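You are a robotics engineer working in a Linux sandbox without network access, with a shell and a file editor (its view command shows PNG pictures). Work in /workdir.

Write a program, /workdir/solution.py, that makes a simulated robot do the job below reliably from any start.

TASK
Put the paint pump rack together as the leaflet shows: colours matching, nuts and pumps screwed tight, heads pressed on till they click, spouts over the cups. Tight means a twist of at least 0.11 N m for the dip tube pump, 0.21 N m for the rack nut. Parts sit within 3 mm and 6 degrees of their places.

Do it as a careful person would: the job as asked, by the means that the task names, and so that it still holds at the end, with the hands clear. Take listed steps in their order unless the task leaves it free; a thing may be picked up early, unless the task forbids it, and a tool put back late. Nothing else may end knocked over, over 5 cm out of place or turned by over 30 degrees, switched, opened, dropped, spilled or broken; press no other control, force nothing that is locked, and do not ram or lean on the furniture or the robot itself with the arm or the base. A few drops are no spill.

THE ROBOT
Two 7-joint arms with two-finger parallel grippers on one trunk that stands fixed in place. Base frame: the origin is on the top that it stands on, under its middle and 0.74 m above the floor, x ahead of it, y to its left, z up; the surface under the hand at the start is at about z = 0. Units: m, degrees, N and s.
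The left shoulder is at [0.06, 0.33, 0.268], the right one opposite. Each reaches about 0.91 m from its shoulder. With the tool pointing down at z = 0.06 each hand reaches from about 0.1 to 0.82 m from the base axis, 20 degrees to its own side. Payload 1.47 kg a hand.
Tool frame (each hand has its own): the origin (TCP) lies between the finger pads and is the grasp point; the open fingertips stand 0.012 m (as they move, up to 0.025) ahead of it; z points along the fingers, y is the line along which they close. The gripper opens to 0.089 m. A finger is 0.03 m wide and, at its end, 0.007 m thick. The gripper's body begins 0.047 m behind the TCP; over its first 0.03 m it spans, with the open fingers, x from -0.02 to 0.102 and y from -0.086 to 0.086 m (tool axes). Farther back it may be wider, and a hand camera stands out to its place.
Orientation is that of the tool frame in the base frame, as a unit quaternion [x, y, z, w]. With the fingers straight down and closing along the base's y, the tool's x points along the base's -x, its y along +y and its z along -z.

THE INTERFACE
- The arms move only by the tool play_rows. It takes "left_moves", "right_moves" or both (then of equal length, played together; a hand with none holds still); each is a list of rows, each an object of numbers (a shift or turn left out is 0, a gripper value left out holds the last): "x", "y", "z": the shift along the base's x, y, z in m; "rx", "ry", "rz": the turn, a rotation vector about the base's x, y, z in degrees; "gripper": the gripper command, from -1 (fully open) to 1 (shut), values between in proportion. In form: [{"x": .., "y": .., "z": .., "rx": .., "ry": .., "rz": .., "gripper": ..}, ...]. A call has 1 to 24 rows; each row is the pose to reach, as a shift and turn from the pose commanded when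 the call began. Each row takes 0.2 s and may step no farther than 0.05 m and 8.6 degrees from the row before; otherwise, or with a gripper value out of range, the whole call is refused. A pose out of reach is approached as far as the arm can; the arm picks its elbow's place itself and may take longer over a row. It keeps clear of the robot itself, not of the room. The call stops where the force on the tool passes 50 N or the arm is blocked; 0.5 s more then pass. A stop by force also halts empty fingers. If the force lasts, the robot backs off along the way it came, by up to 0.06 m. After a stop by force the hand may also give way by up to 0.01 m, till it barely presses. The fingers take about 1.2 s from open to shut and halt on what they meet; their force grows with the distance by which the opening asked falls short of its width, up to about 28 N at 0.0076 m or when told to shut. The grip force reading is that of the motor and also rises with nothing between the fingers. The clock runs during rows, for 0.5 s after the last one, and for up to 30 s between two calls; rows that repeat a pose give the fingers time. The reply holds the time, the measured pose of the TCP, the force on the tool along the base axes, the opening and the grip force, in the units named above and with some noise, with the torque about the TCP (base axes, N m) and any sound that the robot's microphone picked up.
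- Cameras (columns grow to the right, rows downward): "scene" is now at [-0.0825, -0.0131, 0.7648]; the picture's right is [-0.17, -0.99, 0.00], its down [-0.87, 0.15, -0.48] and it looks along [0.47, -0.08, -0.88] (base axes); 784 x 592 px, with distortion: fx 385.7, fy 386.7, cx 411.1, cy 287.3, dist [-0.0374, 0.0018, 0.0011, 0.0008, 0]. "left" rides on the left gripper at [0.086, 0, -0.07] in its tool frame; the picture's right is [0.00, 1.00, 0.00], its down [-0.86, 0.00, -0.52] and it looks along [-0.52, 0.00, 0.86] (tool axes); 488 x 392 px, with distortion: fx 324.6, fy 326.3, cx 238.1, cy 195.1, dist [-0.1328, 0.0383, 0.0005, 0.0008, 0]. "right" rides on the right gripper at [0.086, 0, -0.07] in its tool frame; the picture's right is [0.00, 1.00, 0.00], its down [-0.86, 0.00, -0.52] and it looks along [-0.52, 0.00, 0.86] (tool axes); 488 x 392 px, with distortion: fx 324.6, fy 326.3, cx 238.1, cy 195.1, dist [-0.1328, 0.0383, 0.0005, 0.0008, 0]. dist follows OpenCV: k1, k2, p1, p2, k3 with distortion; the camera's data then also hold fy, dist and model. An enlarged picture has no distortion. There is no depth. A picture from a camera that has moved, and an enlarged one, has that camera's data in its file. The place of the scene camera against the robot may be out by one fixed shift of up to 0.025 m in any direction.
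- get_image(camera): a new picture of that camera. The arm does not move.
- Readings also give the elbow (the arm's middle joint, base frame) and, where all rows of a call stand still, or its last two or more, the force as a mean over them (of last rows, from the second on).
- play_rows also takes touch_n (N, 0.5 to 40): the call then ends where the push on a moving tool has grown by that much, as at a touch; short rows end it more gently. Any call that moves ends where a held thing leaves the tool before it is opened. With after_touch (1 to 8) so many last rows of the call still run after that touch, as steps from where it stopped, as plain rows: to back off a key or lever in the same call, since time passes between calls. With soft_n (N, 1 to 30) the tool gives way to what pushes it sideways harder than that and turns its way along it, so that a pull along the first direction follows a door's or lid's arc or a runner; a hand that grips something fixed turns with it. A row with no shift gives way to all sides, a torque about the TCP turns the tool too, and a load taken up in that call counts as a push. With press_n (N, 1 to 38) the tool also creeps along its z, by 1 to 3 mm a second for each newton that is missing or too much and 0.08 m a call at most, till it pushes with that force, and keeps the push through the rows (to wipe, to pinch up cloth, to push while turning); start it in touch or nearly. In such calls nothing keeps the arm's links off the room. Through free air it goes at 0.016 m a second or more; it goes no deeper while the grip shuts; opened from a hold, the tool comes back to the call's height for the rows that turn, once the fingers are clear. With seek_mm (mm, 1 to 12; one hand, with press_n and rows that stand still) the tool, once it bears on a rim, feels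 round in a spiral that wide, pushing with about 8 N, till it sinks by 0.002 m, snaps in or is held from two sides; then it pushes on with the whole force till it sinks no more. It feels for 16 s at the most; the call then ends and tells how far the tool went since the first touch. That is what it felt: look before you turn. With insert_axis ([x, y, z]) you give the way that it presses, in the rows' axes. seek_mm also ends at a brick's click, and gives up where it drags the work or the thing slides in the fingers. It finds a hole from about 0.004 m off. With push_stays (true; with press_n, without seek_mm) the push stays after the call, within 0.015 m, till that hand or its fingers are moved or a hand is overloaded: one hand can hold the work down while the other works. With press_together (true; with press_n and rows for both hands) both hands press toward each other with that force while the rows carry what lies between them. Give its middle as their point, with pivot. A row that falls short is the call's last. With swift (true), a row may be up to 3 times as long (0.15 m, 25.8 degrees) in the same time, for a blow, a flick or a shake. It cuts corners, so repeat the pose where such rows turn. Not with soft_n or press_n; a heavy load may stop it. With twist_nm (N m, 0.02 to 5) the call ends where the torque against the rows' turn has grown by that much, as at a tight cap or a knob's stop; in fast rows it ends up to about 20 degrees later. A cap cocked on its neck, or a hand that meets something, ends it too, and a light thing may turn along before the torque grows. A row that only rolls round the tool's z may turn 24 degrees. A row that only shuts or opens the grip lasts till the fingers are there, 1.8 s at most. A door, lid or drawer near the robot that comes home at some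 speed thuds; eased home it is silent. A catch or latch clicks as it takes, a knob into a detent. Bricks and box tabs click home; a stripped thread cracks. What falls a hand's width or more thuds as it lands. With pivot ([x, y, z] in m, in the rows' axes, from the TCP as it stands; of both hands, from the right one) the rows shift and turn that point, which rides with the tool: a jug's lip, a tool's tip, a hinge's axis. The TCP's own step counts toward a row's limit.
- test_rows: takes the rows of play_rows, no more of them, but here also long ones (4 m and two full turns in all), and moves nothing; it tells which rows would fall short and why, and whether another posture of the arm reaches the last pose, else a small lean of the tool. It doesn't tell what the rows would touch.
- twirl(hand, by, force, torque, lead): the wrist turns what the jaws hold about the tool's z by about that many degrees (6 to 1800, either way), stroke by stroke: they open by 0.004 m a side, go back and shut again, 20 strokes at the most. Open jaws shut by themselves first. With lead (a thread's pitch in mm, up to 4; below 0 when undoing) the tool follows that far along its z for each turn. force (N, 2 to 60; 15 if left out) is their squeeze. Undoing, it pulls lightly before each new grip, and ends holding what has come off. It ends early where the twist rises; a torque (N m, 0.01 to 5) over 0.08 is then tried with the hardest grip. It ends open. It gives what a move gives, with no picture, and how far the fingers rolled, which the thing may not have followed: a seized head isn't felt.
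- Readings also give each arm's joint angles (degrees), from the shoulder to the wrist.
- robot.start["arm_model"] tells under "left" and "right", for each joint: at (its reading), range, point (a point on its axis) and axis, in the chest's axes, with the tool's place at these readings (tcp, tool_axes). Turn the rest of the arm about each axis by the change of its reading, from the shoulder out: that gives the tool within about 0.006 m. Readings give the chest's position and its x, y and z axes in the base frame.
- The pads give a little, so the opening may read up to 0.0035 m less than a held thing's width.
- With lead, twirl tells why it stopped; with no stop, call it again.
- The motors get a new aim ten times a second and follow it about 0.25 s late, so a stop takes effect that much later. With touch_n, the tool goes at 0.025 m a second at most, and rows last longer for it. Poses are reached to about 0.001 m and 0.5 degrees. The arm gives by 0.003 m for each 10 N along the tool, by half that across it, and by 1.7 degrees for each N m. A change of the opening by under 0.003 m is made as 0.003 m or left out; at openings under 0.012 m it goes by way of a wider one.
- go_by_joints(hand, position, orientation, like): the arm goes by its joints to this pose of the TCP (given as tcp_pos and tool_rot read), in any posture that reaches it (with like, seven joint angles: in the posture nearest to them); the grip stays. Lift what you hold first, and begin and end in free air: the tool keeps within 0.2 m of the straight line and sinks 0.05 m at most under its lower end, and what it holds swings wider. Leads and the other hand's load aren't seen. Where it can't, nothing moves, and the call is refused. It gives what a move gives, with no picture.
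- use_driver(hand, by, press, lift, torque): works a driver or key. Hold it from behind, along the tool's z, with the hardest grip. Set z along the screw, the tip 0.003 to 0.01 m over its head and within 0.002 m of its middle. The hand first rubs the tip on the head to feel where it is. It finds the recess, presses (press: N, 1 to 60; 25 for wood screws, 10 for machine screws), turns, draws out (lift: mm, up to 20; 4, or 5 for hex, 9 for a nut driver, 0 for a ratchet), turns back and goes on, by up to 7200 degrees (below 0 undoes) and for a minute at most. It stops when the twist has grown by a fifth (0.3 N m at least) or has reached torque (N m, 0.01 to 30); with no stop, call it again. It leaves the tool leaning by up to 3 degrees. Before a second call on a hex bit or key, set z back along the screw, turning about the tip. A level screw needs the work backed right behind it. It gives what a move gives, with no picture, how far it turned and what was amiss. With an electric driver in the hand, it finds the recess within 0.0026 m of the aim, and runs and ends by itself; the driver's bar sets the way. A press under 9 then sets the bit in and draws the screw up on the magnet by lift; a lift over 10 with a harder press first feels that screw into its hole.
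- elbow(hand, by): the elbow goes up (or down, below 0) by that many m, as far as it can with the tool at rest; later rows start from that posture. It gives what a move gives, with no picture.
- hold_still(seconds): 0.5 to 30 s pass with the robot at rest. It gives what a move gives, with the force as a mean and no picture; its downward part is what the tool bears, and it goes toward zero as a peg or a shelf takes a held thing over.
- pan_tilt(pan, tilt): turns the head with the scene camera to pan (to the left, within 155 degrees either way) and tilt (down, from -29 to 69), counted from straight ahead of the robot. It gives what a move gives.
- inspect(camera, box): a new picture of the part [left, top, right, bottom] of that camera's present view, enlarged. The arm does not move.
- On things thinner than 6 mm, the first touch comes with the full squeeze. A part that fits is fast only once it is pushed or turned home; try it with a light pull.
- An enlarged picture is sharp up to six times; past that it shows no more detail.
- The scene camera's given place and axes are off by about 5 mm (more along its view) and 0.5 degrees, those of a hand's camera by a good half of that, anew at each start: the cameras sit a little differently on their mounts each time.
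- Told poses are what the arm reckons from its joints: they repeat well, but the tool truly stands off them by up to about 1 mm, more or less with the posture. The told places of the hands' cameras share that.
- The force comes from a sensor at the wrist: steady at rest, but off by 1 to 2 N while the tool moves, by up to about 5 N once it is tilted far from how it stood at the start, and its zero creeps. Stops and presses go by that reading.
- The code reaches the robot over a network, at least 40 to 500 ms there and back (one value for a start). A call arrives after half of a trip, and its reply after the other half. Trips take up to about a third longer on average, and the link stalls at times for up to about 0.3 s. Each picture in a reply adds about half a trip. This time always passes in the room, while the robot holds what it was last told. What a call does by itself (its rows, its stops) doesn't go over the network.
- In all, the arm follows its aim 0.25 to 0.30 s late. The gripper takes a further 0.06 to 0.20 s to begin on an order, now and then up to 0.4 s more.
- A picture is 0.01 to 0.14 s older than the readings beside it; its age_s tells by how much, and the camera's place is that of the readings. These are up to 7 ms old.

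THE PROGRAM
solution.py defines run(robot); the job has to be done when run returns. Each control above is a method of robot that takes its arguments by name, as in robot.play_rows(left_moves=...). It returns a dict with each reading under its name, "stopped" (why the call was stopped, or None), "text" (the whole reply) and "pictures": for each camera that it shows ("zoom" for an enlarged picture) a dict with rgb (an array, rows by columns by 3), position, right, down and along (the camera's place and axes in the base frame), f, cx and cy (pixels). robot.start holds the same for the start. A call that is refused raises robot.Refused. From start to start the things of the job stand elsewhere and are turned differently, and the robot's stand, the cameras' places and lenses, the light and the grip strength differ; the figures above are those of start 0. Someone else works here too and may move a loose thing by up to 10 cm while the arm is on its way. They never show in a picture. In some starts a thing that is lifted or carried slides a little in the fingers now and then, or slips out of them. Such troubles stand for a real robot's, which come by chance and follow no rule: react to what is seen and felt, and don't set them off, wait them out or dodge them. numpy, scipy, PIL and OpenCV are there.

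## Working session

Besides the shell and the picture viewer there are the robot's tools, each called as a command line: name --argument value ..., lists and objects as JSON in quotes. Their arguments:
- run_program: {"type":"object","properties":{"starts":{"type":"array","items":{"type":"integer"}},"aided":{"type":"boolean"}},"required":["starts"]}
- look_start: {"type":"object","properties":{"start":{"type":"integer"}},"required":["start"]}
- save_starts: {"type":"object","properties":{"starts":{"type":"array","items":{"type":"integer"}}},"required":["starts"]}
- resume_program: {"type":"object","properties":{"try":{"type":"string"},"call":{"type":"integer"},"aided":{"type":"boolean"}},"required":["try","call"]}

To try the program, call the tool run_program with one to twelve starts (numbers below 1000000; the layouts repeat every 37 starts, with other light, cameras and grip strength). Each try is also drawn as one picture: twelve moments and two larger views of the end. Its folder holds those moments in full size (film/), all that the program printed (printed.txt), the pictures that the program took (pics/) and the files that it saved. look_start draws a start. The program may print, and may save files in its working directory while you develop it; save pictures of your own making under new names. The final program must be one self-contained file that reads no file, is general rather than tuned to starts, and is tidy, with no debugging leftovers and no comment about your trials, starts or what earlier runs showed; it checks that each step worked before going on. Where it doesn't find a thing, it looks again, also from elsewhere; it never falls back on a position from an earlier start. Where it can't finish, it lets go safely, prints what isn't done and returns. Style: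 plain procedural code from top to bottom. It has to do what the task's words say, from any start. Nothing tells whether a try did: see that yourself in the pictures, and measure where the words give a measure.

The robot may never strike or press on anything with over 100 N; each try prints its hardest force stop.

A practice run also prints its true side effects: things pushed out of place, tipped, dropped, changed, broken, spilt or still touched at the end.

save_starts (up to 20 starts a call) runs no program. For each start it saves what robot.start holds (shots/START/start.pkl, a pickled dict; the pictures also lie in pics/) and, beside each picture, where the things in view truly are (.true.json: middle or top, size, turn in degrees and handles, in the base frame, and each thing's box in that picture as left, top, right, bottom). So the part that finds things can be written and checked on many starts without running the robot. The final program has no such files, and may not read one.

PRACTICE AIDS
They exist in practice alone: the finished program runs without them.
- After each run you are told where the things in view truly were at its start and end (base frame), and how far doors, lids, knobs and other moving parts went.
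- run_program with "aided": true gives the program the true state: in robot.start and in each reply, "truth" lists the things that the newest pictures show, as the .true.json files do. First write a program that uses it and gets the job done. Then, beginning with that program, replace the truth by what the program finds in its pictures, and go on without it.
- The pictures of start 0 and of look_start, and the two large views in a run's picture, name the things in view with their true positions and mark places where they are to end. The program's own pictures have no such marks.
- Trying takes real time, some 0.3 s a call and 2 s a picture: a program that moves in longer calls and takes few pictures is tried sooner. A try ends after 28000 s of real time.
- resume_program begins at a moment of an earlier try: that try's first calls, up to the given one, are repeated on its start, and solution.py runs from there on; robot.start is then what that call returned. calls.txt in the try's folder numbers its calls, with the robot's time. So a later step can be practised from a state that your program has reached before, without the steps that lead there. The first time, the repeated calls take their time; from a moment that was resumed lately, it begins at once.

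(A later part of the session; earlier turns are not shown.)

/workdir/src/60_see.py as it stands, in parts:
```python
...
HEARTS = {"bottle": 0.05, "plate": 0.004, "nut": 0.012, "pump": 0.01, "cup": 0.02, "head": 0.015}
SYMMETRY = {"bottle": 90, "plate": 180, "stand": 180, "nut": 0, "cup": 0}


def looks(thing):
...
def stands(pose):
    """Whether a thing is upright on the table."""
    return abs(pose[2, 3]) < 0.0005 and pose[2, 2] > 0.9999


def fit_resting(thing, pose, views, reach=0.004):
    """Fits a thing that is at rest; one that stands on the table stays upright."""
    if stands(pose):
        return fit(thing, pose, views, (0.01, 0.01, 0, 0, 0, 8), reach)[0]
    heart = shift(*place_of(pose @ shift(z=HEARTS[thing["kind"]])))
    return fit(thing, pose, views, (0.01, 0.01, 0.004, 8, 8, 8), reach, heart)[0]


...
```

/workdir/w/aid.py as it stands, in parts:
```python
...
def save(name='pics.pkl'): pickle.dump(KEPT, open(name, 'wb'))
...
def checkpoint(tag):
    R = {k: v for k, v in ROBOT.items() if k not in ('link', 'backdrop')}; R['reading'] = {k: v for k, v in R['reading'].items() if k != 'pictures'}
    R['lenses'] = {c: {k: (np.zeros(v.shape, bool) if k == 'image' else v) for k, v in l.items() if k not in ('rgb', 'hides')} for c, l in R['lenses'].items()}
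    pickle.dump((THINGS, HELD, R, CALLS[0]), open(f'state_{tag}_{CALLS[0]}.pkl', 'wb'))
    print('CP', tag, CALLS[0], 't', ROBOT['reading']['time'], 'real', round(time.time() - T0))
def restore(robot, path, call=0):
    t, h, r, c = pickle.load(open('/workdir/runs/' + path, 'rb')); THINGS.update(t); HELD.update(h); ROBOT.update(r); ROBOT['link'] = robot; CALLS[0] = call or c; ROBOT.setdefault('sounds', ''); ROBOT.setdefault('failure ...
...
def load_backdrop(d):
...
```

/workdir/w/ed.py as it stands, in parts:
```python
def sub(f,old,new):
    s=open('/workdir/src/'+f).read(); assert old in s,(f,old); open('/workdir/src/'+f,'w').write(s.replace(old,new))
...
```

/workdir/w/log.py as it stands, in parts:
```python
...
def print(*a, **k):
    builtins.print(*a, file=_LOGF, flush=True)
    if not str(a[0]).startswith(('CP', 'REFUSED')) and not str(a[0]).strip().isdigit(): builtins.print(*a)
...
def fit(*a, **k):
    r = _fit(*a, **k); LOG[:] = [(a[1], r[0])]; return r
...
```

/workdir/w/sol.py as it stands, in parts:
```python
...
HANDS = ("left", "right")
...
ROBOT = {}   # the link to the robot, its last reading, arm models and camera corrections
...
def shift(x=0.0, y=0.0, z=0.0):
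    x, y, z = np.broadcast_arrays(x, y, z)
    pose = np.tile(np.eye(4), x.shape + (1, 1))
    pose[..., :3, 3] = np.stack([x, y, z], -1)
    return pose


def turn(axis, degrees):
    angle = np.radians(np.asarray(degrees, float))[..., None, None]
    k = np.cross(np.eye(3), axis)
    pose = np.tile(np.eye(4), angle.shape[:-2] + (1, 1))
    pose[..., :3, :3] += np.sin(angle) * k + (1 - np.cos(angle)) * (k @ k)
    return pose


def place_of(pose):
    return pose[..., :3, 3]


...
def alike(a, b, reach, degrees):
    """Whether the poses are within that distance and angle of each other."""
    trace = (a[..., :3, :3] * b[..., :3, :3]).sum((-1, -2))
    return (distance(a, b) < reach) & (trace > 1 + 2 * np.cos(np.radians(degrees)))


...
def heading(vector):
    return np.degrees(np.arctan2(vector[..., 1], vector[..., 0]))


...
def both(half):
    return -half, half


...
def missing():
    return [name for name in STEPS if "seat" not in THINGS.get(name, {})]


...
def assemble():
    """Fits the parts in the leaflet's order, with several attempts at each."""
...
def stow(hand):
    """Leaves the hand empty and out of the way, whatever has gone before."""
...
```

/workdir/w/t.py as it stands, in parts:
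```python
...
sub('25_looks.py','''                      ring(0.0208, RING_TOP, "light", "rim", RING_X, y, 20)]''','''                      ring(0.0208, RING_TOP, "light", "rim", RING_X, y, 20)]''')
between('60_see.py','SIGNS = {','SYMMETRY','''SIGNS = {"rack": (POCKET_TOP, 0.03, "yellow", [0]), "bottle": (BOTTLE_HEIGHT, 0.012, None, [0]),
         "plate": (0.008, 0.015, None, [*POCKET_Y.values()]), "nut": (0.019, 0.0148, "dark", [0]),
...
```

```bash
cd /workdir; cat src/40_motion.py src/50_camera.py; cd w; cat build.py drops2.py r1.py log.py aid.py story.sh brief.sh
```

```text
# ---------------------------------------------------------------- moving

def command(name, **arguments):
    reply = getattr(ROBOT["link"], name)(**arguments)
    if "left_tcp_pos" in reply:
        ROBOT["reading"] = reply
    ROBOT["sounds"] += "".join(reply["text"].partition("heard:")[2].splitlines()[:1])
    return reply


def tool_of(hand):
    pose = shift(*ROBOT["reading"][hand + "_tcp_pos"])
    pose[:3, :3] = Rotation.from_quat(ROBOT["reading"][hand + "_tool_rot"]).as_matrix()
    return pose


def joints_of(hand):
    return np.array(ROBOT["reading"][hand + "_joint angles"])


def opening_of(hand):
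    return ROBOT["reading"][hand + "_width"]


def play(hand, rows, **options):
    return command("play_rows", **{hand + "_moves": rows}, **options)


def set_opening(hand, opening):
    play(hand, [{"gripper": float(np.clip(1 - 2 * opening / FULL_OPEN, -1, 1))}])


def row_of(by, spin):
    return dict(zip(("x", "y", "z", "rx", "ry", "rz"), np.r_[by, spin].tolist()))


def slide(hand, target, step=0.03, **options):
    """Moves the tool along a straight line, and tells whether something stopped it."""
    by, spin = difference(target, tool_of(hand))
    count = int(np.clip(np.ceil(max(length(by) / step, length(spin) / 6)), 1, 24))
    rows = [row_of(by * i / count, spin * i / count) for i in range(1, count + 1)]
    return bool(play(hand, rows, **options)["stopped"])


def settle(hand, target, step=0.03):
    """Moves the tool through free air till it stands exactly at the target."""
    for _ in range(3):
        by, spin = difference(target, tool_of(hand))
        if length(by) < 0.0003 and length(spin) < 0.2:
            return
        slide(hand, target, step)
    if distance(target, tool_of(hand)) > 0.002:
        raise Trouble(f"the {hand} hand falls short of its aim")


def rise(hand, height, step=0.03):
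    slide(hand, moved(tool_of(hand), height * Z), step)


def way_cost(hand, start, end, solids):
    """What it costs to go straight from one posture to another; tight ways cost much."""
    joints = np.linspace(start, end, int(np.abs(end - start).max() / 3) + 4)
    tools, gaps = forward(hand, joints)[0], gap_at(hand, joints, solids)
    if gaps.min() < min(0.012, gaps[0] - 0.002, gaps[-1] - 0.002):
        return np.inf
    tilt = np.ptp(angle_between((tools @ HELD[hand][1])[:, :3, 2], Z)) if hand in HELD else 0
    travelled = distance(tools[1:], tools[:-1]).sum()
    tightness = np.mean(np.maximum(1 - gaps / 0.05, 0) ** 2)
    return 0.25 + np.abs(end - start).max() / 200 + tilt / 30 + travelled * (0.5 + 60 * tightness)


def cheapest_way(hand, stops, solids):
    """The best chain of stops that leads from the first one to the second, or None."""
    costs, ways, done = np.r_[0, np.full(len(stops) - 1, np.inf)], {0: []}, []
    while 1 not in done:
        i = min(set(range(len(stops))) - set(done), key=costs.__getitem__)
        if np.isinf(costs[i]):
            return None
        done.append(i)
        for j in set(range(len(stops))) - set(done):
            if costs[i] + 0.25 * (1 + (j != 1)) < min(costs[j] + 0.25 * (j != 1), costs[1]):
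                cost = costs[i] + way_cost(hand, stops[i], stops[j], solids)
                if cost < costs[j]:
                    costs[j], ways[j] = cost, ways[i] + [stops[j]]
    return ways[1]


def find_way(hand, goal):
    """The postures by way of which the arm gets to the goal posture. Stops above both ends
    are tried first, and then stops that are strewn round the straight way as well."""
    solids = obstacles(hand, joints_of(OTHER[hand]))
    ends = np.array([joints_of(hand), goal])
    twice = np.r_[ends, ends]
    higher = moved(forward(hand, twice)[0], np.outer([0.1, 0.1, 0.2, 0.2], Z))
    higher, reached = inverse(hand, higher, twice, 12)
    aloft = [(azimuth, -25, 0, bend, 0, 60, spin) for bend in (60, 105)
             for azimuth, spin in (ends[0, ::6], ends[1, ::6], (20, ends[:, 6].mean()))]
    strewn = np.repeat(np.linspace(*ends, 4), 100, 0)
    strewn = RANDOM.permutation(strewn + RANDOM.normal(0, 22, strewn.shape))
    strewn = strewn[(joint_room(hand, strewn).min(1) > 8) & (gap_at(hand, strewn, solids) > 0.03)]
    for count in (0, 20, 60):
        way = cheapest_way(hand, np.r_[ends, higher[reached], aloft, strewn[:count]], solids)
        if way:
            return way
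    raise Trouble(f"the {hand} arm finds no free way")


def hop(hand, goal, splits=3):
    """Goes by the joints, in parts where the tool would stray far from a straight line."""
    joints = np.linspace(joints_of(hand), goal, 9)
    tools = forward(hand, joints)[0]
    places = place_of(tools)
    stray = length(places - np.linspace(places[0], places[-1], 9)).max()
    if not splits or (stray < 0.15 and places[:, 2].min() > places[::8, 2].min() - 0.03):
        try:
            reply = command("go_by_joints", hand=hand, position=places[-1].tolist(),
                            orientation=Rotation.from_matrix(tools[-1, :3, :3]).as_quat().tolist(),
                            like=goal.tolist())
        except ROBOT["link"].Refused as refusal:
            if not splits:
                raise Trouble(f"the {hand} arm cannot go there: {refusal}") from None
        else:
            if reply["stopped"]:
                raise Trouble(f"the {hand} arm was stopped: {reply['stopped']}")
            return
    hop(hand, joints[4], splits - 1)
    hop(hand, goal, splits - 1)


def travel(hand, goal):
    for joints in find_way(hand, goal):
        hop(hand, joints)


def park(hand):
    """Stands the arm upright over its foot, out of the way of the other one."""
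    if np.abs(joints_of(hand) - PARKED)[[1, 3, 5]].max() > 15:
        travel(hand, PARKED)


def bring(hand, joints):
    park(OTHER[hand])
    travel(hand, joints)
# ---------------------------------------------------------------- cameras
# A view holds a picture with its camera's data; camera poses have x right, y down and z along.

def project(view, points):
    """The pixels at which the points show."""
    local = (points - place_of(view["pose"])) @ view["pose"][:3, :3]
    x, y = np.moveaxis(local[..., :2] / np.maximum(local[..., 2:], 1e-3), -1, 0)
    k1, k2, p1, p2, k3 = view["dist"]
    r2 = np.minimum(x * x + y * y, 2.5)
    scale = 1 + r2 * (k1 + r2 * (k2 + r2 * k3))
    return np.stack([view["cx"] + view["f"] * (x * scale + 2 * p1 * x * y + p2 * (r2 + 2 * x * x)),
                     view["cy"] + view["fy"] * (y * scale + 2 * p2 * x * y + p1 * (r2 + 2 * y * y))],
                    -1)


def camera_pose(picture):
    pose = shift(*picture["position"])
    axes = np.transpose([picture[key] for key in ("right", "down", "along")])
    pose[:3, :3] = Rotation.from_matrix(axes).as_matrix()
    return pose


def as_view(camera, picture):
    tools = {hand: tool_of(hand) for hand in HANDS}
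    robot = [part for hand in HANDS for part in (
        balls_at(tools[hand], hand_balls(opening_of(hand))), *arm_balls(hand, joints_of(hand)))]
    robot += [balls_in(solid, 0.03) for solid in robot_solids(0) if place_of(solid[0])[2] < 0.6]
    told = camera_pose(picture)
    image = picture["rgb"] / ROBOT["white"][camera]
    return {"camera": camera, "image": np.float32(image / np.percentile(image.mean(2), 60)),
            "told": told, "pose": told @ ROBOT["mounts"][camera], "tools": tools,
            "held": dict(HELD), "robot": np.concatenate(robot),
            "f": picture["f"], "fy": picture.get("fy", picture["f"]), "cx": picture["cx"],
            "cy": picture["cy"], "dist": picture.get("dist", np.zeros(5))}


def pose_in(view, name):
    """Where a thing was when the picture was taken."""
    for hand, (held, hold) in view["held"].items():
        if held == name:
            return view["tools"][hand] @ hold
    return THINGS[name]["pose"]


def picture(camera):
    return as_view(camera, command("get_image", camera=camera)["pictures"][camera])


def enlargement(camera, box):
    return as_view(camera, command("inspect", camera=camera, box=box)["pictures"]["zoom"])


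def present_lens(camera):
    """The camera's data as it stands now, without a picture."""
    lens = dict(ROBOT["lenses"][camera])
    if camera in HANDS:
        lens["pose"] = tool_of(camera) @ lens["pose"]
    lens["pose"] = lens["pose"] @ ROBOT["mounts"][camera]
    return lens


def close_up(camera, point, width):
    """An enlarged picture of about that width round the point."""
    lens = present_lens(camera)
    size = np.array(lens["image"].shape[1::-1])
    share = width * lens["f"] / length(point - place_of(lens["pose"])) / size[0]
    if share > 0.8:
        return picture(camera)
    half = size * max(share, 1 / 6) / 2
    middle = np.clip(project(lens, point), half, size - half)
    return enlargement(camera, np.r_[middle - half, middle + half].astype(int).tolist())


def aim_camera(point, direction, reach, hands):
    """Brings a hand's camera to look at the point from about that direction, and tells whose."""
    tilt, azimuth, roll, scale = combinations((0, 12, 25), range(0, 360, 60), range(0, 360, 30),
                                              (1, 1.3))
    keep = (tilt > 0) | (azimuth == 0)
    tilt, azimuth, roll, scale = tilt[keep], azimuth[keep], roll[keep], scale[keep]
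    cameras = (shift(*point) @ turn(Z, heading(direction)) @ turn(Y, angle_between(direction, Z))
               @ turn(Z, azimuth) @ turn(Y, tilt) @ turn(Z, roll - azimuth)
               @ shift(z=reach * scale) @ turn(Y, 180))
    sight = ball_row(point + 0.02 * unit(place_of(cameras) - point), place_of(cameras), 0.006, 24)
    hidden = solids_gap(sight, thing_solids() + robot_solids(0)) < 0
    best = (np.inf,)
    for hand in hands:
        solids = obstacles(hand)
        tools = cameras @ np.linalg.inv(ROBOT["lenses"][hand]["pose"])
        costs = tilt / 12 + (scale - 1) * 3 + 6 * hidden + np.maximum(tools[:, 2, 2] + 0.6, 0) * 3
        costs[solids_gap(balls_at(tools, tool_balls(hand)), solids + TABLE) < 0.02] = np.inf
        for chosen in np.array_split(np.argsort(costs), 13):
            if costs[chosen[0]] > best[0] - 1:
                break
            joints, strain = postures(hand, tools[chosen, None], solids)
            total = costs[chosen] + strain + np.abs(joints[:, 0] - joints_of(hand)).max(1) / 150
            best = min(best, (total.min(), hand, joints[total.argmin(), 0]), key=lambda b: b[0])
    if np.isinf(best[0]):
        raise Trouble("no camera can be brought to look there")
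    bring(*best[1:])
    return best[1]


def wake(robot):
    """Takes in what the robot tells about itself at the start."""
    start = robot.start
    chest = shift(*start["chest position"])
    chest[:3, :3] = Rotation.from_matrix(np.transpose(start["chest axes"])).as_matrix()
    ROBOT.update(link=robot, reading=start, arms=start["arm_model"], chest=chest, lenses={},
                 mounts={camera: np.eye(4) for camera in (*HANDS, "scene")}, white={},
                 sounds="", failures=[], handled=set(), surveyed=False,
                 leftmost=start["left_tcp_pos"][1] + 0.15)
    for camera in ROBOT["mounts"]:
        rgb = start["pictures"][camera]["rgb"].reshape(-1, 3) + 1.0
        rgb = rgb[rgb.sum(1) > np.median(rgb.sum(1))]
        ROBOT["white"][camera] = np.median(rgb / rgb.sum(1, keepdims=True), 0)
        lens = ROBOT["lenses"][camera] = as_view(camera, start["pictures"][camera])
        if camera in HANDS:
            lens["pose"] = np.linalg.inv(tool_of(camera)) @ lens["pose"]
import glob,sys
parts=[open(f).read().strip('\n') for f in sorted(glob.glob('/workdir/src/*.py'))]
text='\n\n\n'.join(parts)+'\n'
open('/workdir/w/sol.py','w').write(text)
for f in sys.argv[1:]: text+='\n\n'+open(f).read()
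open('/workdir/solution.py','w').write(text)
print(len(text.split('\n')),'lines')
DROPS = []
RNG = [None]
def drop(hand, name):
    """dev: emulate a slip-out at a random moment of the carry"""
    u = RNG[0].random(); w = THINGS[name]['width']
    g = float(1 - 2 * (w + 0.008) / FULL_OPEN)
    goal, joints = plan_put(hand, seats_of(name), None)
    if u < 0.15:
        rise(hand, -RNG[0].uniform(0.02, 0.1)); v = 0.05 * Z; kind = 'lift'
    elif u < 0.6:
        way = [joints_of(hand)] + find_way(hand, joints); k = RNG[0].integers(len(way) - 1); f = RNG[0].uniform(0.05, 0.9)
        for j in way[1:k + 1]: hop(hand, j)
        j = way[k] + f * (way[k + 1] - way[k]); hop(hand, j)
        v = unit(place_of(forward(hand, (j + 0.05 * (way[k + 1] - way[k]))[None])[0][0]) - place_of(tool_of(hand))) * RNG[0].uniform(0.03, 0.09); kind = 'travel'
    else:
        travel(hand, joints); k = WANTED[name][0]
        low = FITS[k][2] - FITS[k][1] + 0.035
        slide(hand, tool_for(hand, goal, RNG[0].uniform(min(low, 0.14), 0.14))); v = -0.015 * Z; kind = 'descent'
    p = place_of(held_pose(hand))
    play(hand, [dict(row_of(v * i / 4, NONE), gripper=g) for i in range(1, 5)])
    log('DROP', name, kind, p.round(3), v.round(2))
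    return kind, p

import os
START = int(os.getcwd().split('start')[-1]); RNG[0] = np.random.default_rng(START)
PLAN = START // 1000
LEFT = {1: {'red bottle': 1, 'yellow bottle': 1, 'blue bottle': 1, 'plate': 3}, 2: {'nut 1': 1, 'nut 2': 1, 'red pump': 1, 'blue pump': 1},
        3: {'cup 2': 1, 'cup 3': 1, 'red head': 1, 'yellow head': 1, 'blue head': 1}, 4: {'plate': 4}, 5: {'yellow bottle': 2, 'blue bottle': 3}}[PLAN]
LAST = {1: 'plate', 2: 'blue pump', 3: 'blue head', 4: 'plate', 5: 'blue bottle'}[PLAN]
STEPS[:] = STEPS[:STEPS.index(LAST) + 1]
_hover = hover
def hover(hand, name):
    if LEFT.get(name):
        LEFT[name] -= 1
        drop(hand, name); set_opening(hand, THINGS[name]['width'] - 0.012); ROBOT['attempt'] = None
        raise Trouble('dev drop')
    return _hover(hand, name)
_find = find
def find(name):
    SEEN.clear()
    try: return _find(name)
    finally:
        k = WANTED[name][0]
        ts = {tuple(t['centre']): t for t in SEEN if KINDS.get(t['name']) == k}
        if ts and name in THINGS and k in CEN:
            c = carried(THINGS[name]['pose'], np.array([CEN[k]]))[0]
            t = min(ts.values(), key=lambda t: length(np.array(t['centre']) - c))
            log('  truth', name, 'err %.1f' % (1e3 * length(np.array(t['centre']) - c)), t['centre'], 'tilt', t['tilt'])
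        elif ts: log('  truth', name, [(t['centre'], t['tilt']) for t in ts.values()])
CEN = {'bottle': (0, 0, .061), 'plate': (0, 0, .004), 'nut': (0, 0, .01), 'pump': (0, 0, -0.022), 'cup': (0, 0, .02), 'head': (.023, 0, .0137)}
SEEN = []
_command3 = command
def command(name, **kw):
    r = _command3(name, **kw)
    if 'truth' in r and name in ('get_image', 'inspect'): SEEN.extend(r['truth'])
    return r
def run(robot):
    import os
    s = int(os.getcwd().split('start')[-1])
    path, call = {1: ('031_start1/state_end_301.pkl', 229), 21: ('031_start21/state_plate_218.pkl', 218), 3: ('031_start3/state_end_207.pkl', 123)}[s]
    restore(robot, path, call); ROBOT['reading'] = robot.start; ROBOT['failures'] = []
    try:
        if s == 1: rise('right', 0.1); take_stock(find('plate'))
        if s == 3:
            hand = min(HANDS, key=lambda h: place_of(tool_of(h))[2]); THINGS['yellow bottle']['width'] = 0.052
            HELD[hand] = ('yellow bottle', shift(z=0.08) @ turn(Y, 180)); recover()
        mount(missing()[0])
    finally: checkpoint('end'); save()
# ---- logging overlay
LOG = []
import builtins
_LOGF = open('log.txt', 'w')
def print(*a, **k):
    builtins.print(*a, file=_LOGF, flush=True)
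    if not str(a[0]).startswith(('CP', 'REFUSED')) and not str(a[0]).strip().isdigit(): builtins.print(*a)
def log(*a): print('%6.0f' % ROBOT['reading']['time'], *a, flush=True)
def wrap(name, before=None, after=None):
    f = globals()[name]
    def g(*a, **k):
        c = before(*a, **k) if before else None
        r = f(*a, **k)
        if after: after(r, c, *a, **k)
        return r
    globals()[name] = g
def _mount_before(name):
    TAG[0] = name; checkpoint(name.replace(' ', '_'))
wrap('mount', _mount_before)
wrap('plan_pick', lambda *a: time.process_time(), lambda r, c, name, goals, fitting: log(' plan', name, '' if fitting else 'relay z %.3f tilt %.0f' % (goals[0][2, 3], angle_between(goals[0][:3, 2], Z)), r and (r['hand'], round(float(r['cost']), 1), r['slack'], r['width'], 'lean', round(float(angle_between(r['grip'][:3, 2], -Z))), 'way', r['lifts'][3].round(3).tolist()), 'cpu %.1f' % (time.process_time() - c)))
def _recheck_after(r, c, name, views):
    d = rel(THINGS[name]['pose'], c)
    if r is not True or np.abs(d[0]).max() > 1.5 or np.abs(d[1]).max() > 2: log('  recheck', name, r, d)
wrap('recheck', lambda name, views: THINGS[name]['pose'], _recheck_after)
wrap('measure_hold', lambda hand, views: held_pose(hand), lambda r, c, hand, views: log('  hold %.2f' % r, rel(held_pose(hand), c), 'w', opening_of(hand)))
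wrap('find', lambda name: log('  find', name), lambda r, c, name: log('  found', name, place_of(THINGS[name]['pose']).round(3), THINGS[name]['pose'][:3, 2].round(2)))
for _n in ('is_down', 'thread_takes', 'stem_enters'):
    wrap(_n, None, lambda r, c, hand, goal, n=_n: log('  ' + n, bool(r), rel(held_pose(hand), goal)[0], 'F', ROBOT['reading'][hand + '_force'], 'w', opening_of(hand), ROBOT['sounds']))
wrap('push_straight', None, lambda r, c, hand, tool, *a: log('  push', r, rel(tool_of(hand), tool)[0], 'F', ROBOT['reading'][hand + '_force']))
wrap('set_down', lambda hand: log('  set_down', HELD[hand][0]))
_command2 = command
def command(name, **kw):
    r = _command2(name, **kw)
    x = extra(r) if 'left_tcp_pos' in r else ''
    if name == 'twirl': log('  twirl', 'z %.4f' % place_of(tool_of(kw['hand']))[2], x[:230])
    elif x and not ('as much as was asked' in x and 'heard' not in x and kw.get('touch_n', 9) < 5) and name in ('play_rows', 'go_by_joints'): log('  !', name, x[:200])
    return r
_fit = fit
def fit(*a, **k):
    r = _fit(*a, **k); LOG[:] = [(a[1], r[0])]; return r
_agreement = agreement
SC = [0]
def agreement(*a):
    r = _agreement(*a); SC[0] = (r[0].max(), r[1].max()); return r
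_check_seat = check_seat
def check_seat(hand, name, goal):
    try: _check_seat(hand, name, goal)
    finally: log('  seat', name, rel(LOG[0][1], LOG[0][0]), 'score %.2f seen %.2f' % SC[0])
wrap('survey', None, lambda r, c: (log('survey missing', [n for n in WANTED if n not in THINGS]), checkpoint('survey')))
_run = run
def run(robot):
    try: _run(robot)
    finally: checkpoint('end'); save()
wrap('roll', lambda hand, d: (place_of(tool_of(hand))[2], joints_of(hand)[6]), lambda r, c, hand, d: log('   roll %.0f sank %.2f j7 %.0f' % (d, 1e3 * (c[0] - place_of(tool_of(hand))[2]), c[1])))

wrap('plan_drag', None, lambda r, c, name: log(' drag', name, r and (r[0], r[3].round(3))))
wrap('best_match', None, lambda r, c, name, views, area, fallen=False: fallen and log('   match', name, len(views), '%.2f' % r[0], r[1] is not None and (place_of(r[1]).round(3).tolist(), round(float(angle_between(r[1][:3, 2], Z))))))
wrap('recover', lambda: checkpoint('recover'))
# ---- development overlay
import pickle, time, sys, json
np.set_printoptions(precision=4, suppress=True, linewidth=160)
KINDS = {"pump rack base": "rack", "square bottle": "bottle", "drip cup": "cup", "neck plate": "plate", "dip tube pump": "pump",
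         "pump head": "head", "rack nut": "nut", "drying stand": "stand", "leaflet": "leaflet"}
KEPT = []
T0 = time.time()
def keep(view, tag=''):
    v = {k: x for k, x in view.items() if not k.startswith('_')}; v['tag'] = tag; KEPT.append(v); return view
def save(name='pics.pkl'): pickle.dump(KEPT, open(name, 'wb'))
def extra(r):
    skip=('time','left_tcp','left_tool','left_force','left_torque','left_width','left_gripper','left_joint','left_elbow','left_mean','chest','head pan','left joints allow','truth')
    skip=skip+tuple(s.replace('left','right') for s in skip)
    return ' | '.join(l for l in r['text'].split('\n') if not l.startswith(skip)).replace('; the commanded pose now lies on the row\'s line, as far along as the tool got','')
def show(tag, h):
    r = ROBOT['reading']
    print(tag,'t',r['time'],'p',r[h+'_tcp_pos'],'F',r[h+'_force'],'T',r[h+'_torque'],'w',r[h+'_width'],'g',r[h+'_gripper_force'],'|',extra(r))
def truth_pose(t):
    k = KINDS[t['name']]; c = np.array(t['centre'])
    return k, c, t['yaw'], t['tilt']
def known_things(s):
    out = []
    for c in ('scene', 'left', 'right'):
        for t in json.load(open(f'/workdir/shots/{s}/pics/000_{c}.true.json'))['things']:
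            if not any(o['name'] == t['name'] and o['centre'] == t['centre'] for o in out): out.append(t)
    return out
def pose_from_truth(t):
    k = KINDS[t['name']]; c = np.array(t['centre']); yaw = t['yaw']; foot = t['foot_top_z'][0]
    if k == 'rack': return k, shift(c[0], c[1], 0) @ turn(Z, yaw + 90) @ shift(0.024)
    if k in ('plate', 'stand'): return k, shift(c[0], c[1], foot) @ turn(Z, yaw + 90)
    if k == 'head': return k, shift(c[0], c[1], foot) @ turn(Z, yaw - 90) @ shift(-0.023)
    if k == 'leaflet': return k, shift(c[0], c[1], 0) @ turn(Z, yaw + 90) @ shift(-0.0965)
    if k == 'pump': return k, shift(*c) @ turn(Z, yaw) @ turn(Y, -t['tilt']) @ shift(z=0.07 - 0.048)
    return k, shift(c[0], c[1], foot) @ turn(Z, yaw)
def fill_things(ts):
    for i, t in enumerate(ts):
        k, p = pose_from_truth(t); THINGS[k if k in ('rack', 'plate', 'stand', 'leaflet') else f'{k}{i}'] = dict(kind=k, pose=p, colour=None)
_as_view = as_view
def as_view(camera, picture):
    v = _as_view(camera, picture); v['rgb'] = picture['rgb']; return v
def keep(view, tag=''):
    v = {k: x for k, x in view.items() if k not in ('image', 'hides', 'rgb')}; v['tag'] = tag; v['robot'] = np.float32(v['robot'])
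    v['jpg'] = cv2.imencode('.jpg', view['rgb'], [cv2.IMWRITE_JPEG_QUALITY, 97, cv2.IMWRITE_JPEG_SAMPLING_FACTOR, cv2.IMWRITE_JPEG_SAMPLING_FACTOR_444])[1]
    KEPT.append(v); return view
def revive(v):
    v = dict(v)
    if 'jpg' in v: v['rgb'] = cv2.imdecode(v['jpg'], 1)
    image = v['rgb'] / ROBOT['white'][v['camera']]
    v['image'] = np.float32(image / np.percentile(image.mean(2), 60))
    if 'held' not in v:
        v['held'] = {}; v['robot'] = np.concatenate([v['robot']] + [balls_in(solid, 0.03) for solid in robot_solids(0)])
    return v
def overlay(view, items, scale=1.0, gamma=1.0):
    I = cv2.resize(view['rgb'], None, fx=scale, fy=scale, interpolation=cv2.INTER_CUBIC)
    for thing, pose in items:
        rows, _ = looks(thing)
        p, n, sh = outline(rows, (place_of(view['pose']) - place_of(pose)) @ pose[:3, :3]); p = carried(pose, p); uv = project(view, p)
        vis = in_sight(view, p, uv) if 'hides' in view else sh
        for u, ok in zip((uv[sh] + .5) * scale - .5, vis[sh]):
            if np.abs(u).max() < 5000: cv2.circle(I, (int(u[0] * 8), int(u[1] * 8)), 6, (0, 255, 0) if ok else (255, 0, 255), -1, cv2.LINE_AA, 3)
    return I
CALLS = [0]
_command = command
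TRUTH = []
def command(name, **kw):
    try: r = _command(name, **kw)
    except ROBOT['link'].Refused as e: print('REFUSED', name, str(e)[:150]); raise
    CALLS[0] += 1
    if 'truth' in r: TRUTH[:] = r['truth']
    return r
def checkpoint(tag):
    R = {k: v for k, v in ROBOT.items() if k not in ('link', 'backdrop')}; R['reading'] = {k: v for k, v in R['reading'].items() if k != 'pictures'}
    R['lenses'] = {c: {k: (np.zeros(v.shape, bool) if k == 'image' else v) for k, v in l.items() if k not in ('rgb', 'hides')} for c, l in R['lenses'].items()}
    pickle.dump((THINGS, HELD, R, CALLS[0]), open(f'state_{tag}_{CALLS[0]}.pkl', 'wb'))
    print('CP', tag, CALLS[0], 't', ROBOT['reading']['time'], 'real', round(time.time() - T0))
def restore(robot, path, call=0):
    t, h, r, c = pickle.load(open('/workdir/runs/' + path, 'rb')); THINGS.update(t); HELD.update(h); ROBOT.update(r); ROBOT['link'] = robot; CALLS[0] = call or c; ROBOT.setdefault('sounds', ''); ROBOT.setdefault('failures', []); ROBOT.setdefault('handled', set())
def rel(a, b):
    d = np.linalg.inv(b) @ a
    return (place_of(d) * 1e3).round(1).tolist(), Rotation.from_matrix(d[:3, :3]).as_rotvec(degrees=True).round(1).tolist()
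def snap(views, items, name, px=440):
    ims = [overlay(v, items, px / v['rgb'].shape[1] * 1.5) for v in views]
    h = max(i.shape[0] for i in ims)
    cv2.imwrite(name + '.jpg', np.hstack([np.pad(i, ((0, h - i.shape[0]), (0, 0), (0, 0))) for i in ims])[..., ::-1])
TAG = ['']
def as_view(camera, picture):
    v = _as_view(camera, picture); v['rgb'] = picture['rgb']; v['n'] = CALLS[0]
    if CALLS[0]: keep(v, TAG[0])
    return v
def mounts(): return {c: rel(m, np.eye(4)) for c, m in ROBOT['mounts'].items()}

def load_backdrop(d):
    import glob
    now = dict(THINGS), dict(HELD)
    t, h, r, c = pickle.load(open(glob.glob(f'/workdir/runs/{d}/state_survey_*.pkl')[0], 'rb'))
    THINGS.clear(); HELD.clear(); THINGS.update(t)
    V = [revive(v) for v in pickle.load(open(f'/workdir/runs/{d}/pics.pkl', 'rb')) if v['n'] <= c][1:-8]
    for v in V: v['pose'] = v['told'] @ r['mounts'][v['camera']]
    ROBOT['backdrop'] = [backdrop_of(v) for v in V]
    THINGS.clear(); THINGS.update(now[0]); HELD.update(now[1])
#!/bin/bash
# story.sh run start...
r=$1; shift
for s in "$@"; do echo == $s; grep -E "DROP|found|truth|relay|drag|^[a-z].*: |seat |Not done|put together|survey missing \[.+\]|  ! |match" /workdir/runs/${r}_start$s/log.txt | grep -vE "relay.*None|heard: snap$" | sed -E 's/ cpu .*//; s/, .way., \[0.0, 0.0, 0.03\]//; s/ +/ /g; s/ seat ([a-z]+ ?[a-z0-9]*) .*/ SEAT \1/; s/; the commanded pose.*//; s/play_rows stopped //; s/the force on the tool changed by as much as was asked/touch/' | cut -c1-130; done
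#!/bin/bash
# brief.sh run start...
r=$1; shift
for s in "$@"; do echo == $s; python3 - /workdir/runs/${r}_start$s/log.txt <<'PY'
import sys,re
part='';tries=0
for l in open(sys.argv[1]):
    l=l.rstrip()
    if l.startswith('CP'):
        part=l.split()[1]+'@'+l.split()[2]; continue
    nums=[abs(float(x)) for x in re.findall(r'-?\d+\.\d+',l)]
    if ' hold ' in l and nums[0]>0.33 and max(nums[1:7])<2.6: continue
    if ' seat ' in l and nums[6]>0.45 and max(nums[:6])<2.6: continue
    if 'recheck' in l and ('None' in l or ('True' in l and max(nums)<4.5)): continue
    if ' plan ' in l and 'relay' not in l and 'None' not in l and nums[0]<9: continue
    if re.search(r'push |heard: snap$|stem_enters True|survey missing \[\]|^REFUSED|set_down|  roll |twirl z.*strokes: \d+$|twirl.*asked for$',l): continue
    if 'is_down False' in l: tries+=1; last=nums[2]; continue
    if 'is_down True' in l:
        if tries>2: print(part,'tries',tries,last)
        tries=0; continue
    if 'thread_takes True' in l: continue
    if tries: print(part,'tries',tries,last); tries=0
    l=re.sub(r' F \[[^]]*\]| cpu .*|stopped \((left|right) hand\): |, .way., \[0.0, 0.0, 0.03\]','',l); l=re.sub(r' +',' ',l)
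    print(part,l[:170])
PY
done
```

```bash
cd /workdir/w; cat > e1.py <<'EOF'
from ed import *
sub('60_see.py', '''    """Fits a thing that is at rest; one that stands on the table stays upright."""
    if stands(pose):
        return fit(thing, pose, views, (0.01, 0.01, 0, 0, 0, 8), reach)[0]
    heart = shift(*place_of(pose @ shift(z=HEARTS[thing["kind"]])))
    return fit(thing, pose, views, (0.01, 0.01, 0.004, 8, 8, 8), reach, heart)[0]
''', '''    """Fits a thing that is at rest. One that stands on the table can only slide about on it,
    and so can a head that lies on its side there."""
    flat = (0.01, 0.01, 0, 0, 0, 8)
    if stands(pose):
        return fit(thing, pose, views, flat, reach)[0]
    heart = shift(*place_of(pose @ shift(z=HEARTS[thing["kind"]])))
    pose, _ = fit(thing, pose, views, (0.01, 0.01, 0.004, 8, 8, 8), reach, heart)
    for lying in shift(*place_of(pose)[:2]) @ turn(Z, heading(pose[:3, 0])) @ LYING_HEADS:
        if thing["kind"] == "head" and alike(lying, pose, 0.005, 12):
            return fit(thing, lying, views, flat, reach)[0]
    return pose
''')
sub('60_see.py', '''SYMMETRY = {"bottle": 90, "plate": 180, "stand": 180, "nut": 0, "cup": 0}
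''', '''SYMMETRY = {"bottle": 90, "plate": 180, "stand": 180, "nut": 0, "cup": 0}
LYING_HEADS = shift(z=0.013) @ turn(Y, 9.6) @ turn(X, both(85.4))
''')
EOF
cat ed.py; python3 e1.py; python3 build.py aid.py log.py drops2.py; ls /workdir/runs/041_start3012 | head -40
```

```text
def sub(f,old,new):
    s=open('/workdir/src/'+f).read(); assert old in s,(f,old); open('/workdir/src/'+f,'w').write(s.replace(old,new))
def between(f,a,b,new):
    s=open('/workdir/src/'+f).read(); i=s.index(a); j=s.index(b,i+1) if b else len(s); open('/workdir/src/'+f,'w').write(s[:i]+new+s[j:])
2490 lines
calls.txt
film
film.png
log.txt
pics
pics.pkl
printed.txt
solution.py
state_blue_bottle_146.pkl
state_blue_pump_429.pkl
state_cup_1_490.pkl
state_cup_2_523.pkl
state_cup_2_571.pkl
state_cup_3_609.pkl
state_cup_3_663.pkl
state_end_1521.pkl
state_nut_1_217.pkl
state_nut_2_261.pkl
state_plate_182.pkl
state_recover_1397.pkl
state_recover_1424.pkl
state_recover_548.pkl
state_recover_632.pkl
state_recover_791.pkl
state_recover_882.pkl
state_recover_995.pkl
state_red_bottle_74.pkl
state_red_head_1023.pkl
state_red_head_1398.pkl
state_red_head_1458.pkl
state_red_head_695.pkl
state_red_head_792.pkl
state_red_head_883.pkl
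state_red_pump_311.pkl
state_survey_74.pkl
state_yellow_bottle_110.pkl
state_yellow_pump_372.pkl
```

```bash
cd /workdir/w; ls ../runs/041_start3011 ../runs/041_start3015 | grep -E "head|start"; cat > r2.py <<'EOF'
def run(robot):
    import os, glob
    s = int(os.getcwd().split('start')[-1])
    d = '041_start%d' % s
    path = sorted(glob.glob('/workdir/runs/%s/state_red_head_*.pkl' % d), key=lambda p: int(p.split('_')[-1][:-4]))[0]
    restore(robot, path[len('/workdir/runs/'):]); ROBOT['reading'] = robot.start; ROBOT['failures'] = []
    load_backdrop(d)
    try:
        assemble()
        for hand in HANDS: stow(hand)
        print('missing', missing())
    finally: checkpoint('end'); save()
EOF
python3 build.py aid.py log.py drops2.py r2.py
```

```text
../runs/041_start3011:
state_red_head_752.pkl
state_red_head_797.pkl
state_yellow_head_1247.pkl
state_yellow_head_1305.pkl
state_yellow_head_1356.pkl
state_yellow_head_847.pkl
state_yellow_head_911.pkl
state_yellow_head_963.pkl
../runs/041_start3015:
state_red_head_810.pkl
state_red_head_865.pkl
state_red_head_977.pkl
state_yellow_head_1104.pkl
2504 lines
```

resume_program --try "041_start3012" --call 695 --aided true

```text
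start 3012: the program ran to its end; ended at 2943 s after 580 calls; force stops 0; side effects: none; picture: runs/042_start3012/film.png
truly, at the start (base frame, m): pump rack base middle [0.414, -0.113, 0.066], turned -94.0 degrees; square bottle middle [0.247, 0.239, 0.061], turned 26.0 degrees; drip cup middle [0.469, 0.123, 0.02], turned -2.0 degrees; square bottle middle [0.52, 0.206, 0.061], turned -137.0 degrees; drip cup middle [0.195, -0.172, 0.02], turned -131.0 degrees; square bottle middle [0.27, 0.07, 0.061], turned 93.0 degrees; drip cup middle [0.168, 0.126, 0.02], turned -135.0 degrees; neck plate middle [0.27, -0.163, 0.004], turned -90.0 degrees; dip tube pump middle [0.112, -0.197, 0.015], turned -40.0 degrees; dip tube pump middle [0.542, -0.369, 0.015], turned 159.0 degrees; pump head middle [0.343, -0.391, 0.014], turned 19.0 degrees; dip tube pump middle [0.447, -0.557, 0.015], turned -71.0 degrees; pump head middle [0.343, -0.588, 0.014], turned 56.0 degrees; rack nut middle [0.162, 0.001, 0.01], turned -82.0 degrees; rack nut middle [0.122, -0.1, 0.01], turned -91.0 degrees; drying stand middle [0.464, -0.435, 0.054], turned -84.0 degrees
truly, at the end (base frame, m): pump rack base middle [0.414, -0.113, 0.066], turned -94.0 degrees; square bottle middle [0.444, -0.03, 0.078], turned -3.0 degrees; drip cup middle [0.385, -0.026, 0.037], turned 72.0 degrees; square bottle middle [0.438, -0.115, 0.078], turned -92.0 degrees; drip cup middle [0.374, -0.196, 0.037], turned -132.0 degrees; square bottle middle [0.432, -0.199, 0.078], turned 87.0 degrees; drip cup middle [0.214, 0.085, 0.018], turned 22.0 degrees; neck plate middle [0.438, -0.115, 0.118], turned -94.0 degrees; dip tube pump middle [0.444, -0.03, 0.102], turned -56.0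 degrees; pump head middle [0.42, -0.029, 0.173], turned -94.0 degrees; dip tube pump middle [0.438, -0.115, 0.102], turned 124.0 degrees; pump head middle [0.5, -0.06, 0.014], turned 162.0 degrees; dip tube pump middle [0.432, -0.199, 0.102], turned 150.0 degrees; pump head middle [0.343, -0.588, 0.014], turned 56.0 degrees; rack nut middle [0.447, 0.035, 0.132], turned 132.0 degrees; rack nut middle [0.428, -0.264, 0.132], turned -31.0 degrees
red head: dev drop
red head: the left arm was stopped: stopped (left hand): the held thing left the tool; the commanded pose is now the measured one
yellow head: dev drop
yellow head: there is no way to take hold of the yellow head
yellow head: there is no way to take hold of the yellow head
yellow head: there is no way to take hold of the yellow head
yellow head: there is no way to take hold of the yellow head
yellow head: there is no way to take hold of the yellow head
yellow head: there is no way to take hold of the yellow head
yellow head: there is no way to take hold of the yellow head
yellow head: there is no way to take hold of the yellow head
yellow head: there is no way to take hold of the yellow head
missing ['yellow head', 'blue head']
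```

```bash
cd /workdir/w; ./story.sh 042 3012 | grep -v match | head -70
```

```text
== 3012
 1574 plan red head relay z 0.000 tilt 0 ('right', 1.7, 0.014, 0.029, 'lean', 45)
 1672 ! play_rows heard: thud
 1672 DROP red head travel [ 0.308 -0.061 0.194] [0.02 0.01 0.02]
red head: dev drop
 1750 found red head [0.4 0.105 0.026] [-0. 0. -1.]
 1750 truth red head err 1.9 [0.413, 0.125, 0.014] tilt 180
 1750 plan red head relay z 0.015 tilt 90 ('right', 2.0, 0.014, 0.026, 'lean', 120)
 1831 plan red head relay z 0.002 tilt 25 ('left', 6.5, 0.014, 0.008, 'lean', 80)
 1922 ! go_by_joints heard: thud | stopped (left hand): the held thing left the tool
red head: the left arm was stopped: stopped (left hand): the held thing left the tool
 1978 found red head [ 0.236 -0.165 0.013] [-0.51 0.86 0.08]
 1978 truth red head err 0.8 [0.21, -0.165, 0.01] tilt 85
 1978 plan red head relay z 0.002 tilt 25 ('left', 6.5, 0.014, 0.008, 'lean', 80)
 2114 SEAT red head
 2154 ! play_rows heard: thud
 2154 DROP yellow head travel [ 0.431 -0.212 0.263] [0.01 0.06 0.03]
yellow head: dev drop
 2226 found yellow head [ 0.507 -0.037 0.026] [-0.01 -0.01 -1. ]
 2226 truth yellow head err 1.9 [0.5, -0.06, 0.014] tilt 180
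 2226 drag yellow head None
 2310 found yellow head [ 0.507 -0.037 0.025] [-0. -0. -1.]
 2310 truth yellow head err 3.0 [0.5, -0.06, 0.014] tilt 180
yellow head: there is no way to take hold of the yellow head
 2321 drag yellow head None
 2388 found yellow head [ 0.507 -0.037 0.025] [-0.02 -0.01 -1. ]
 2388 truth yellow head err 2.0 [0.5, -0.06, 0.014] tilt 180
yellow head: there is no way to take hold of the yellow head
 2401 drag yellow head None
 2466 found yellow head [ 0.507 -0.038 0.024] [-0.02 0.01 -1. ]
 2466 truth yellow head err 3.6 [0.5, -0.06, 0.014] tilt 180
yellow head: there is no way to take hold of the yellow head
 2478 drag yellow head None
 2542 found yellow head [ 0.507 -0.038 0.025] [-0.01 0.01 -1. ]
 2542 truth yellow head err 2.5 [0.5, -0.06, 0.014] tilt 180
yellow head: there is no way to take hold of the yellow head
 2551 drag yellow head None
 2615 found yellow head [ 0.506 -0.038 0.026] [ 0.01 0.02 -1. ]
 2615 truth yellow head err 1.8 [0.5, -0.06, 0.014] tilt 180
yellow head: there is no way to take hold of the yellow head
 2626 drag yellow head None
 2694 found yellow head [ 0.507 -0.038 0.025] [-0.01 0.01 -1. ]
 2694 truth yellow head err 3.1 [0.5, -0.06, 0.014] tilt 180
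yellow head: there is no way to take hold of the yellow head
 2707 drag yellow head None
 2772 found yellow head [ 0.507 -0.037 0.028] [ 0.02 0.02 -1. ]
 2772 truth yellow head err 0.9 [0.5, -0.06, 0.014] tilt 180
yellow head: there is no way to take hold of the yellow head
 2782 drag yellow head None
 2848 found yellow head [ 0.506 -0.038 0.028] [ 0.07 0.02 -1. ]
 2848 truth yellow head err 0.9 [0.5, -0.06, 0.014] tilt 180
yellow head: there is no way to take hold of the yellow head
 2862 drag yellow head None
 2927 found yellow head [ 0.505 -0.038 0.028] [ 0.1 0. -0.99]
 2927 truth yellow head err 0.9 [0.5, -0.06, 0.014] tilt 180
yellow head: there is no way to take hold of the yellow head
```

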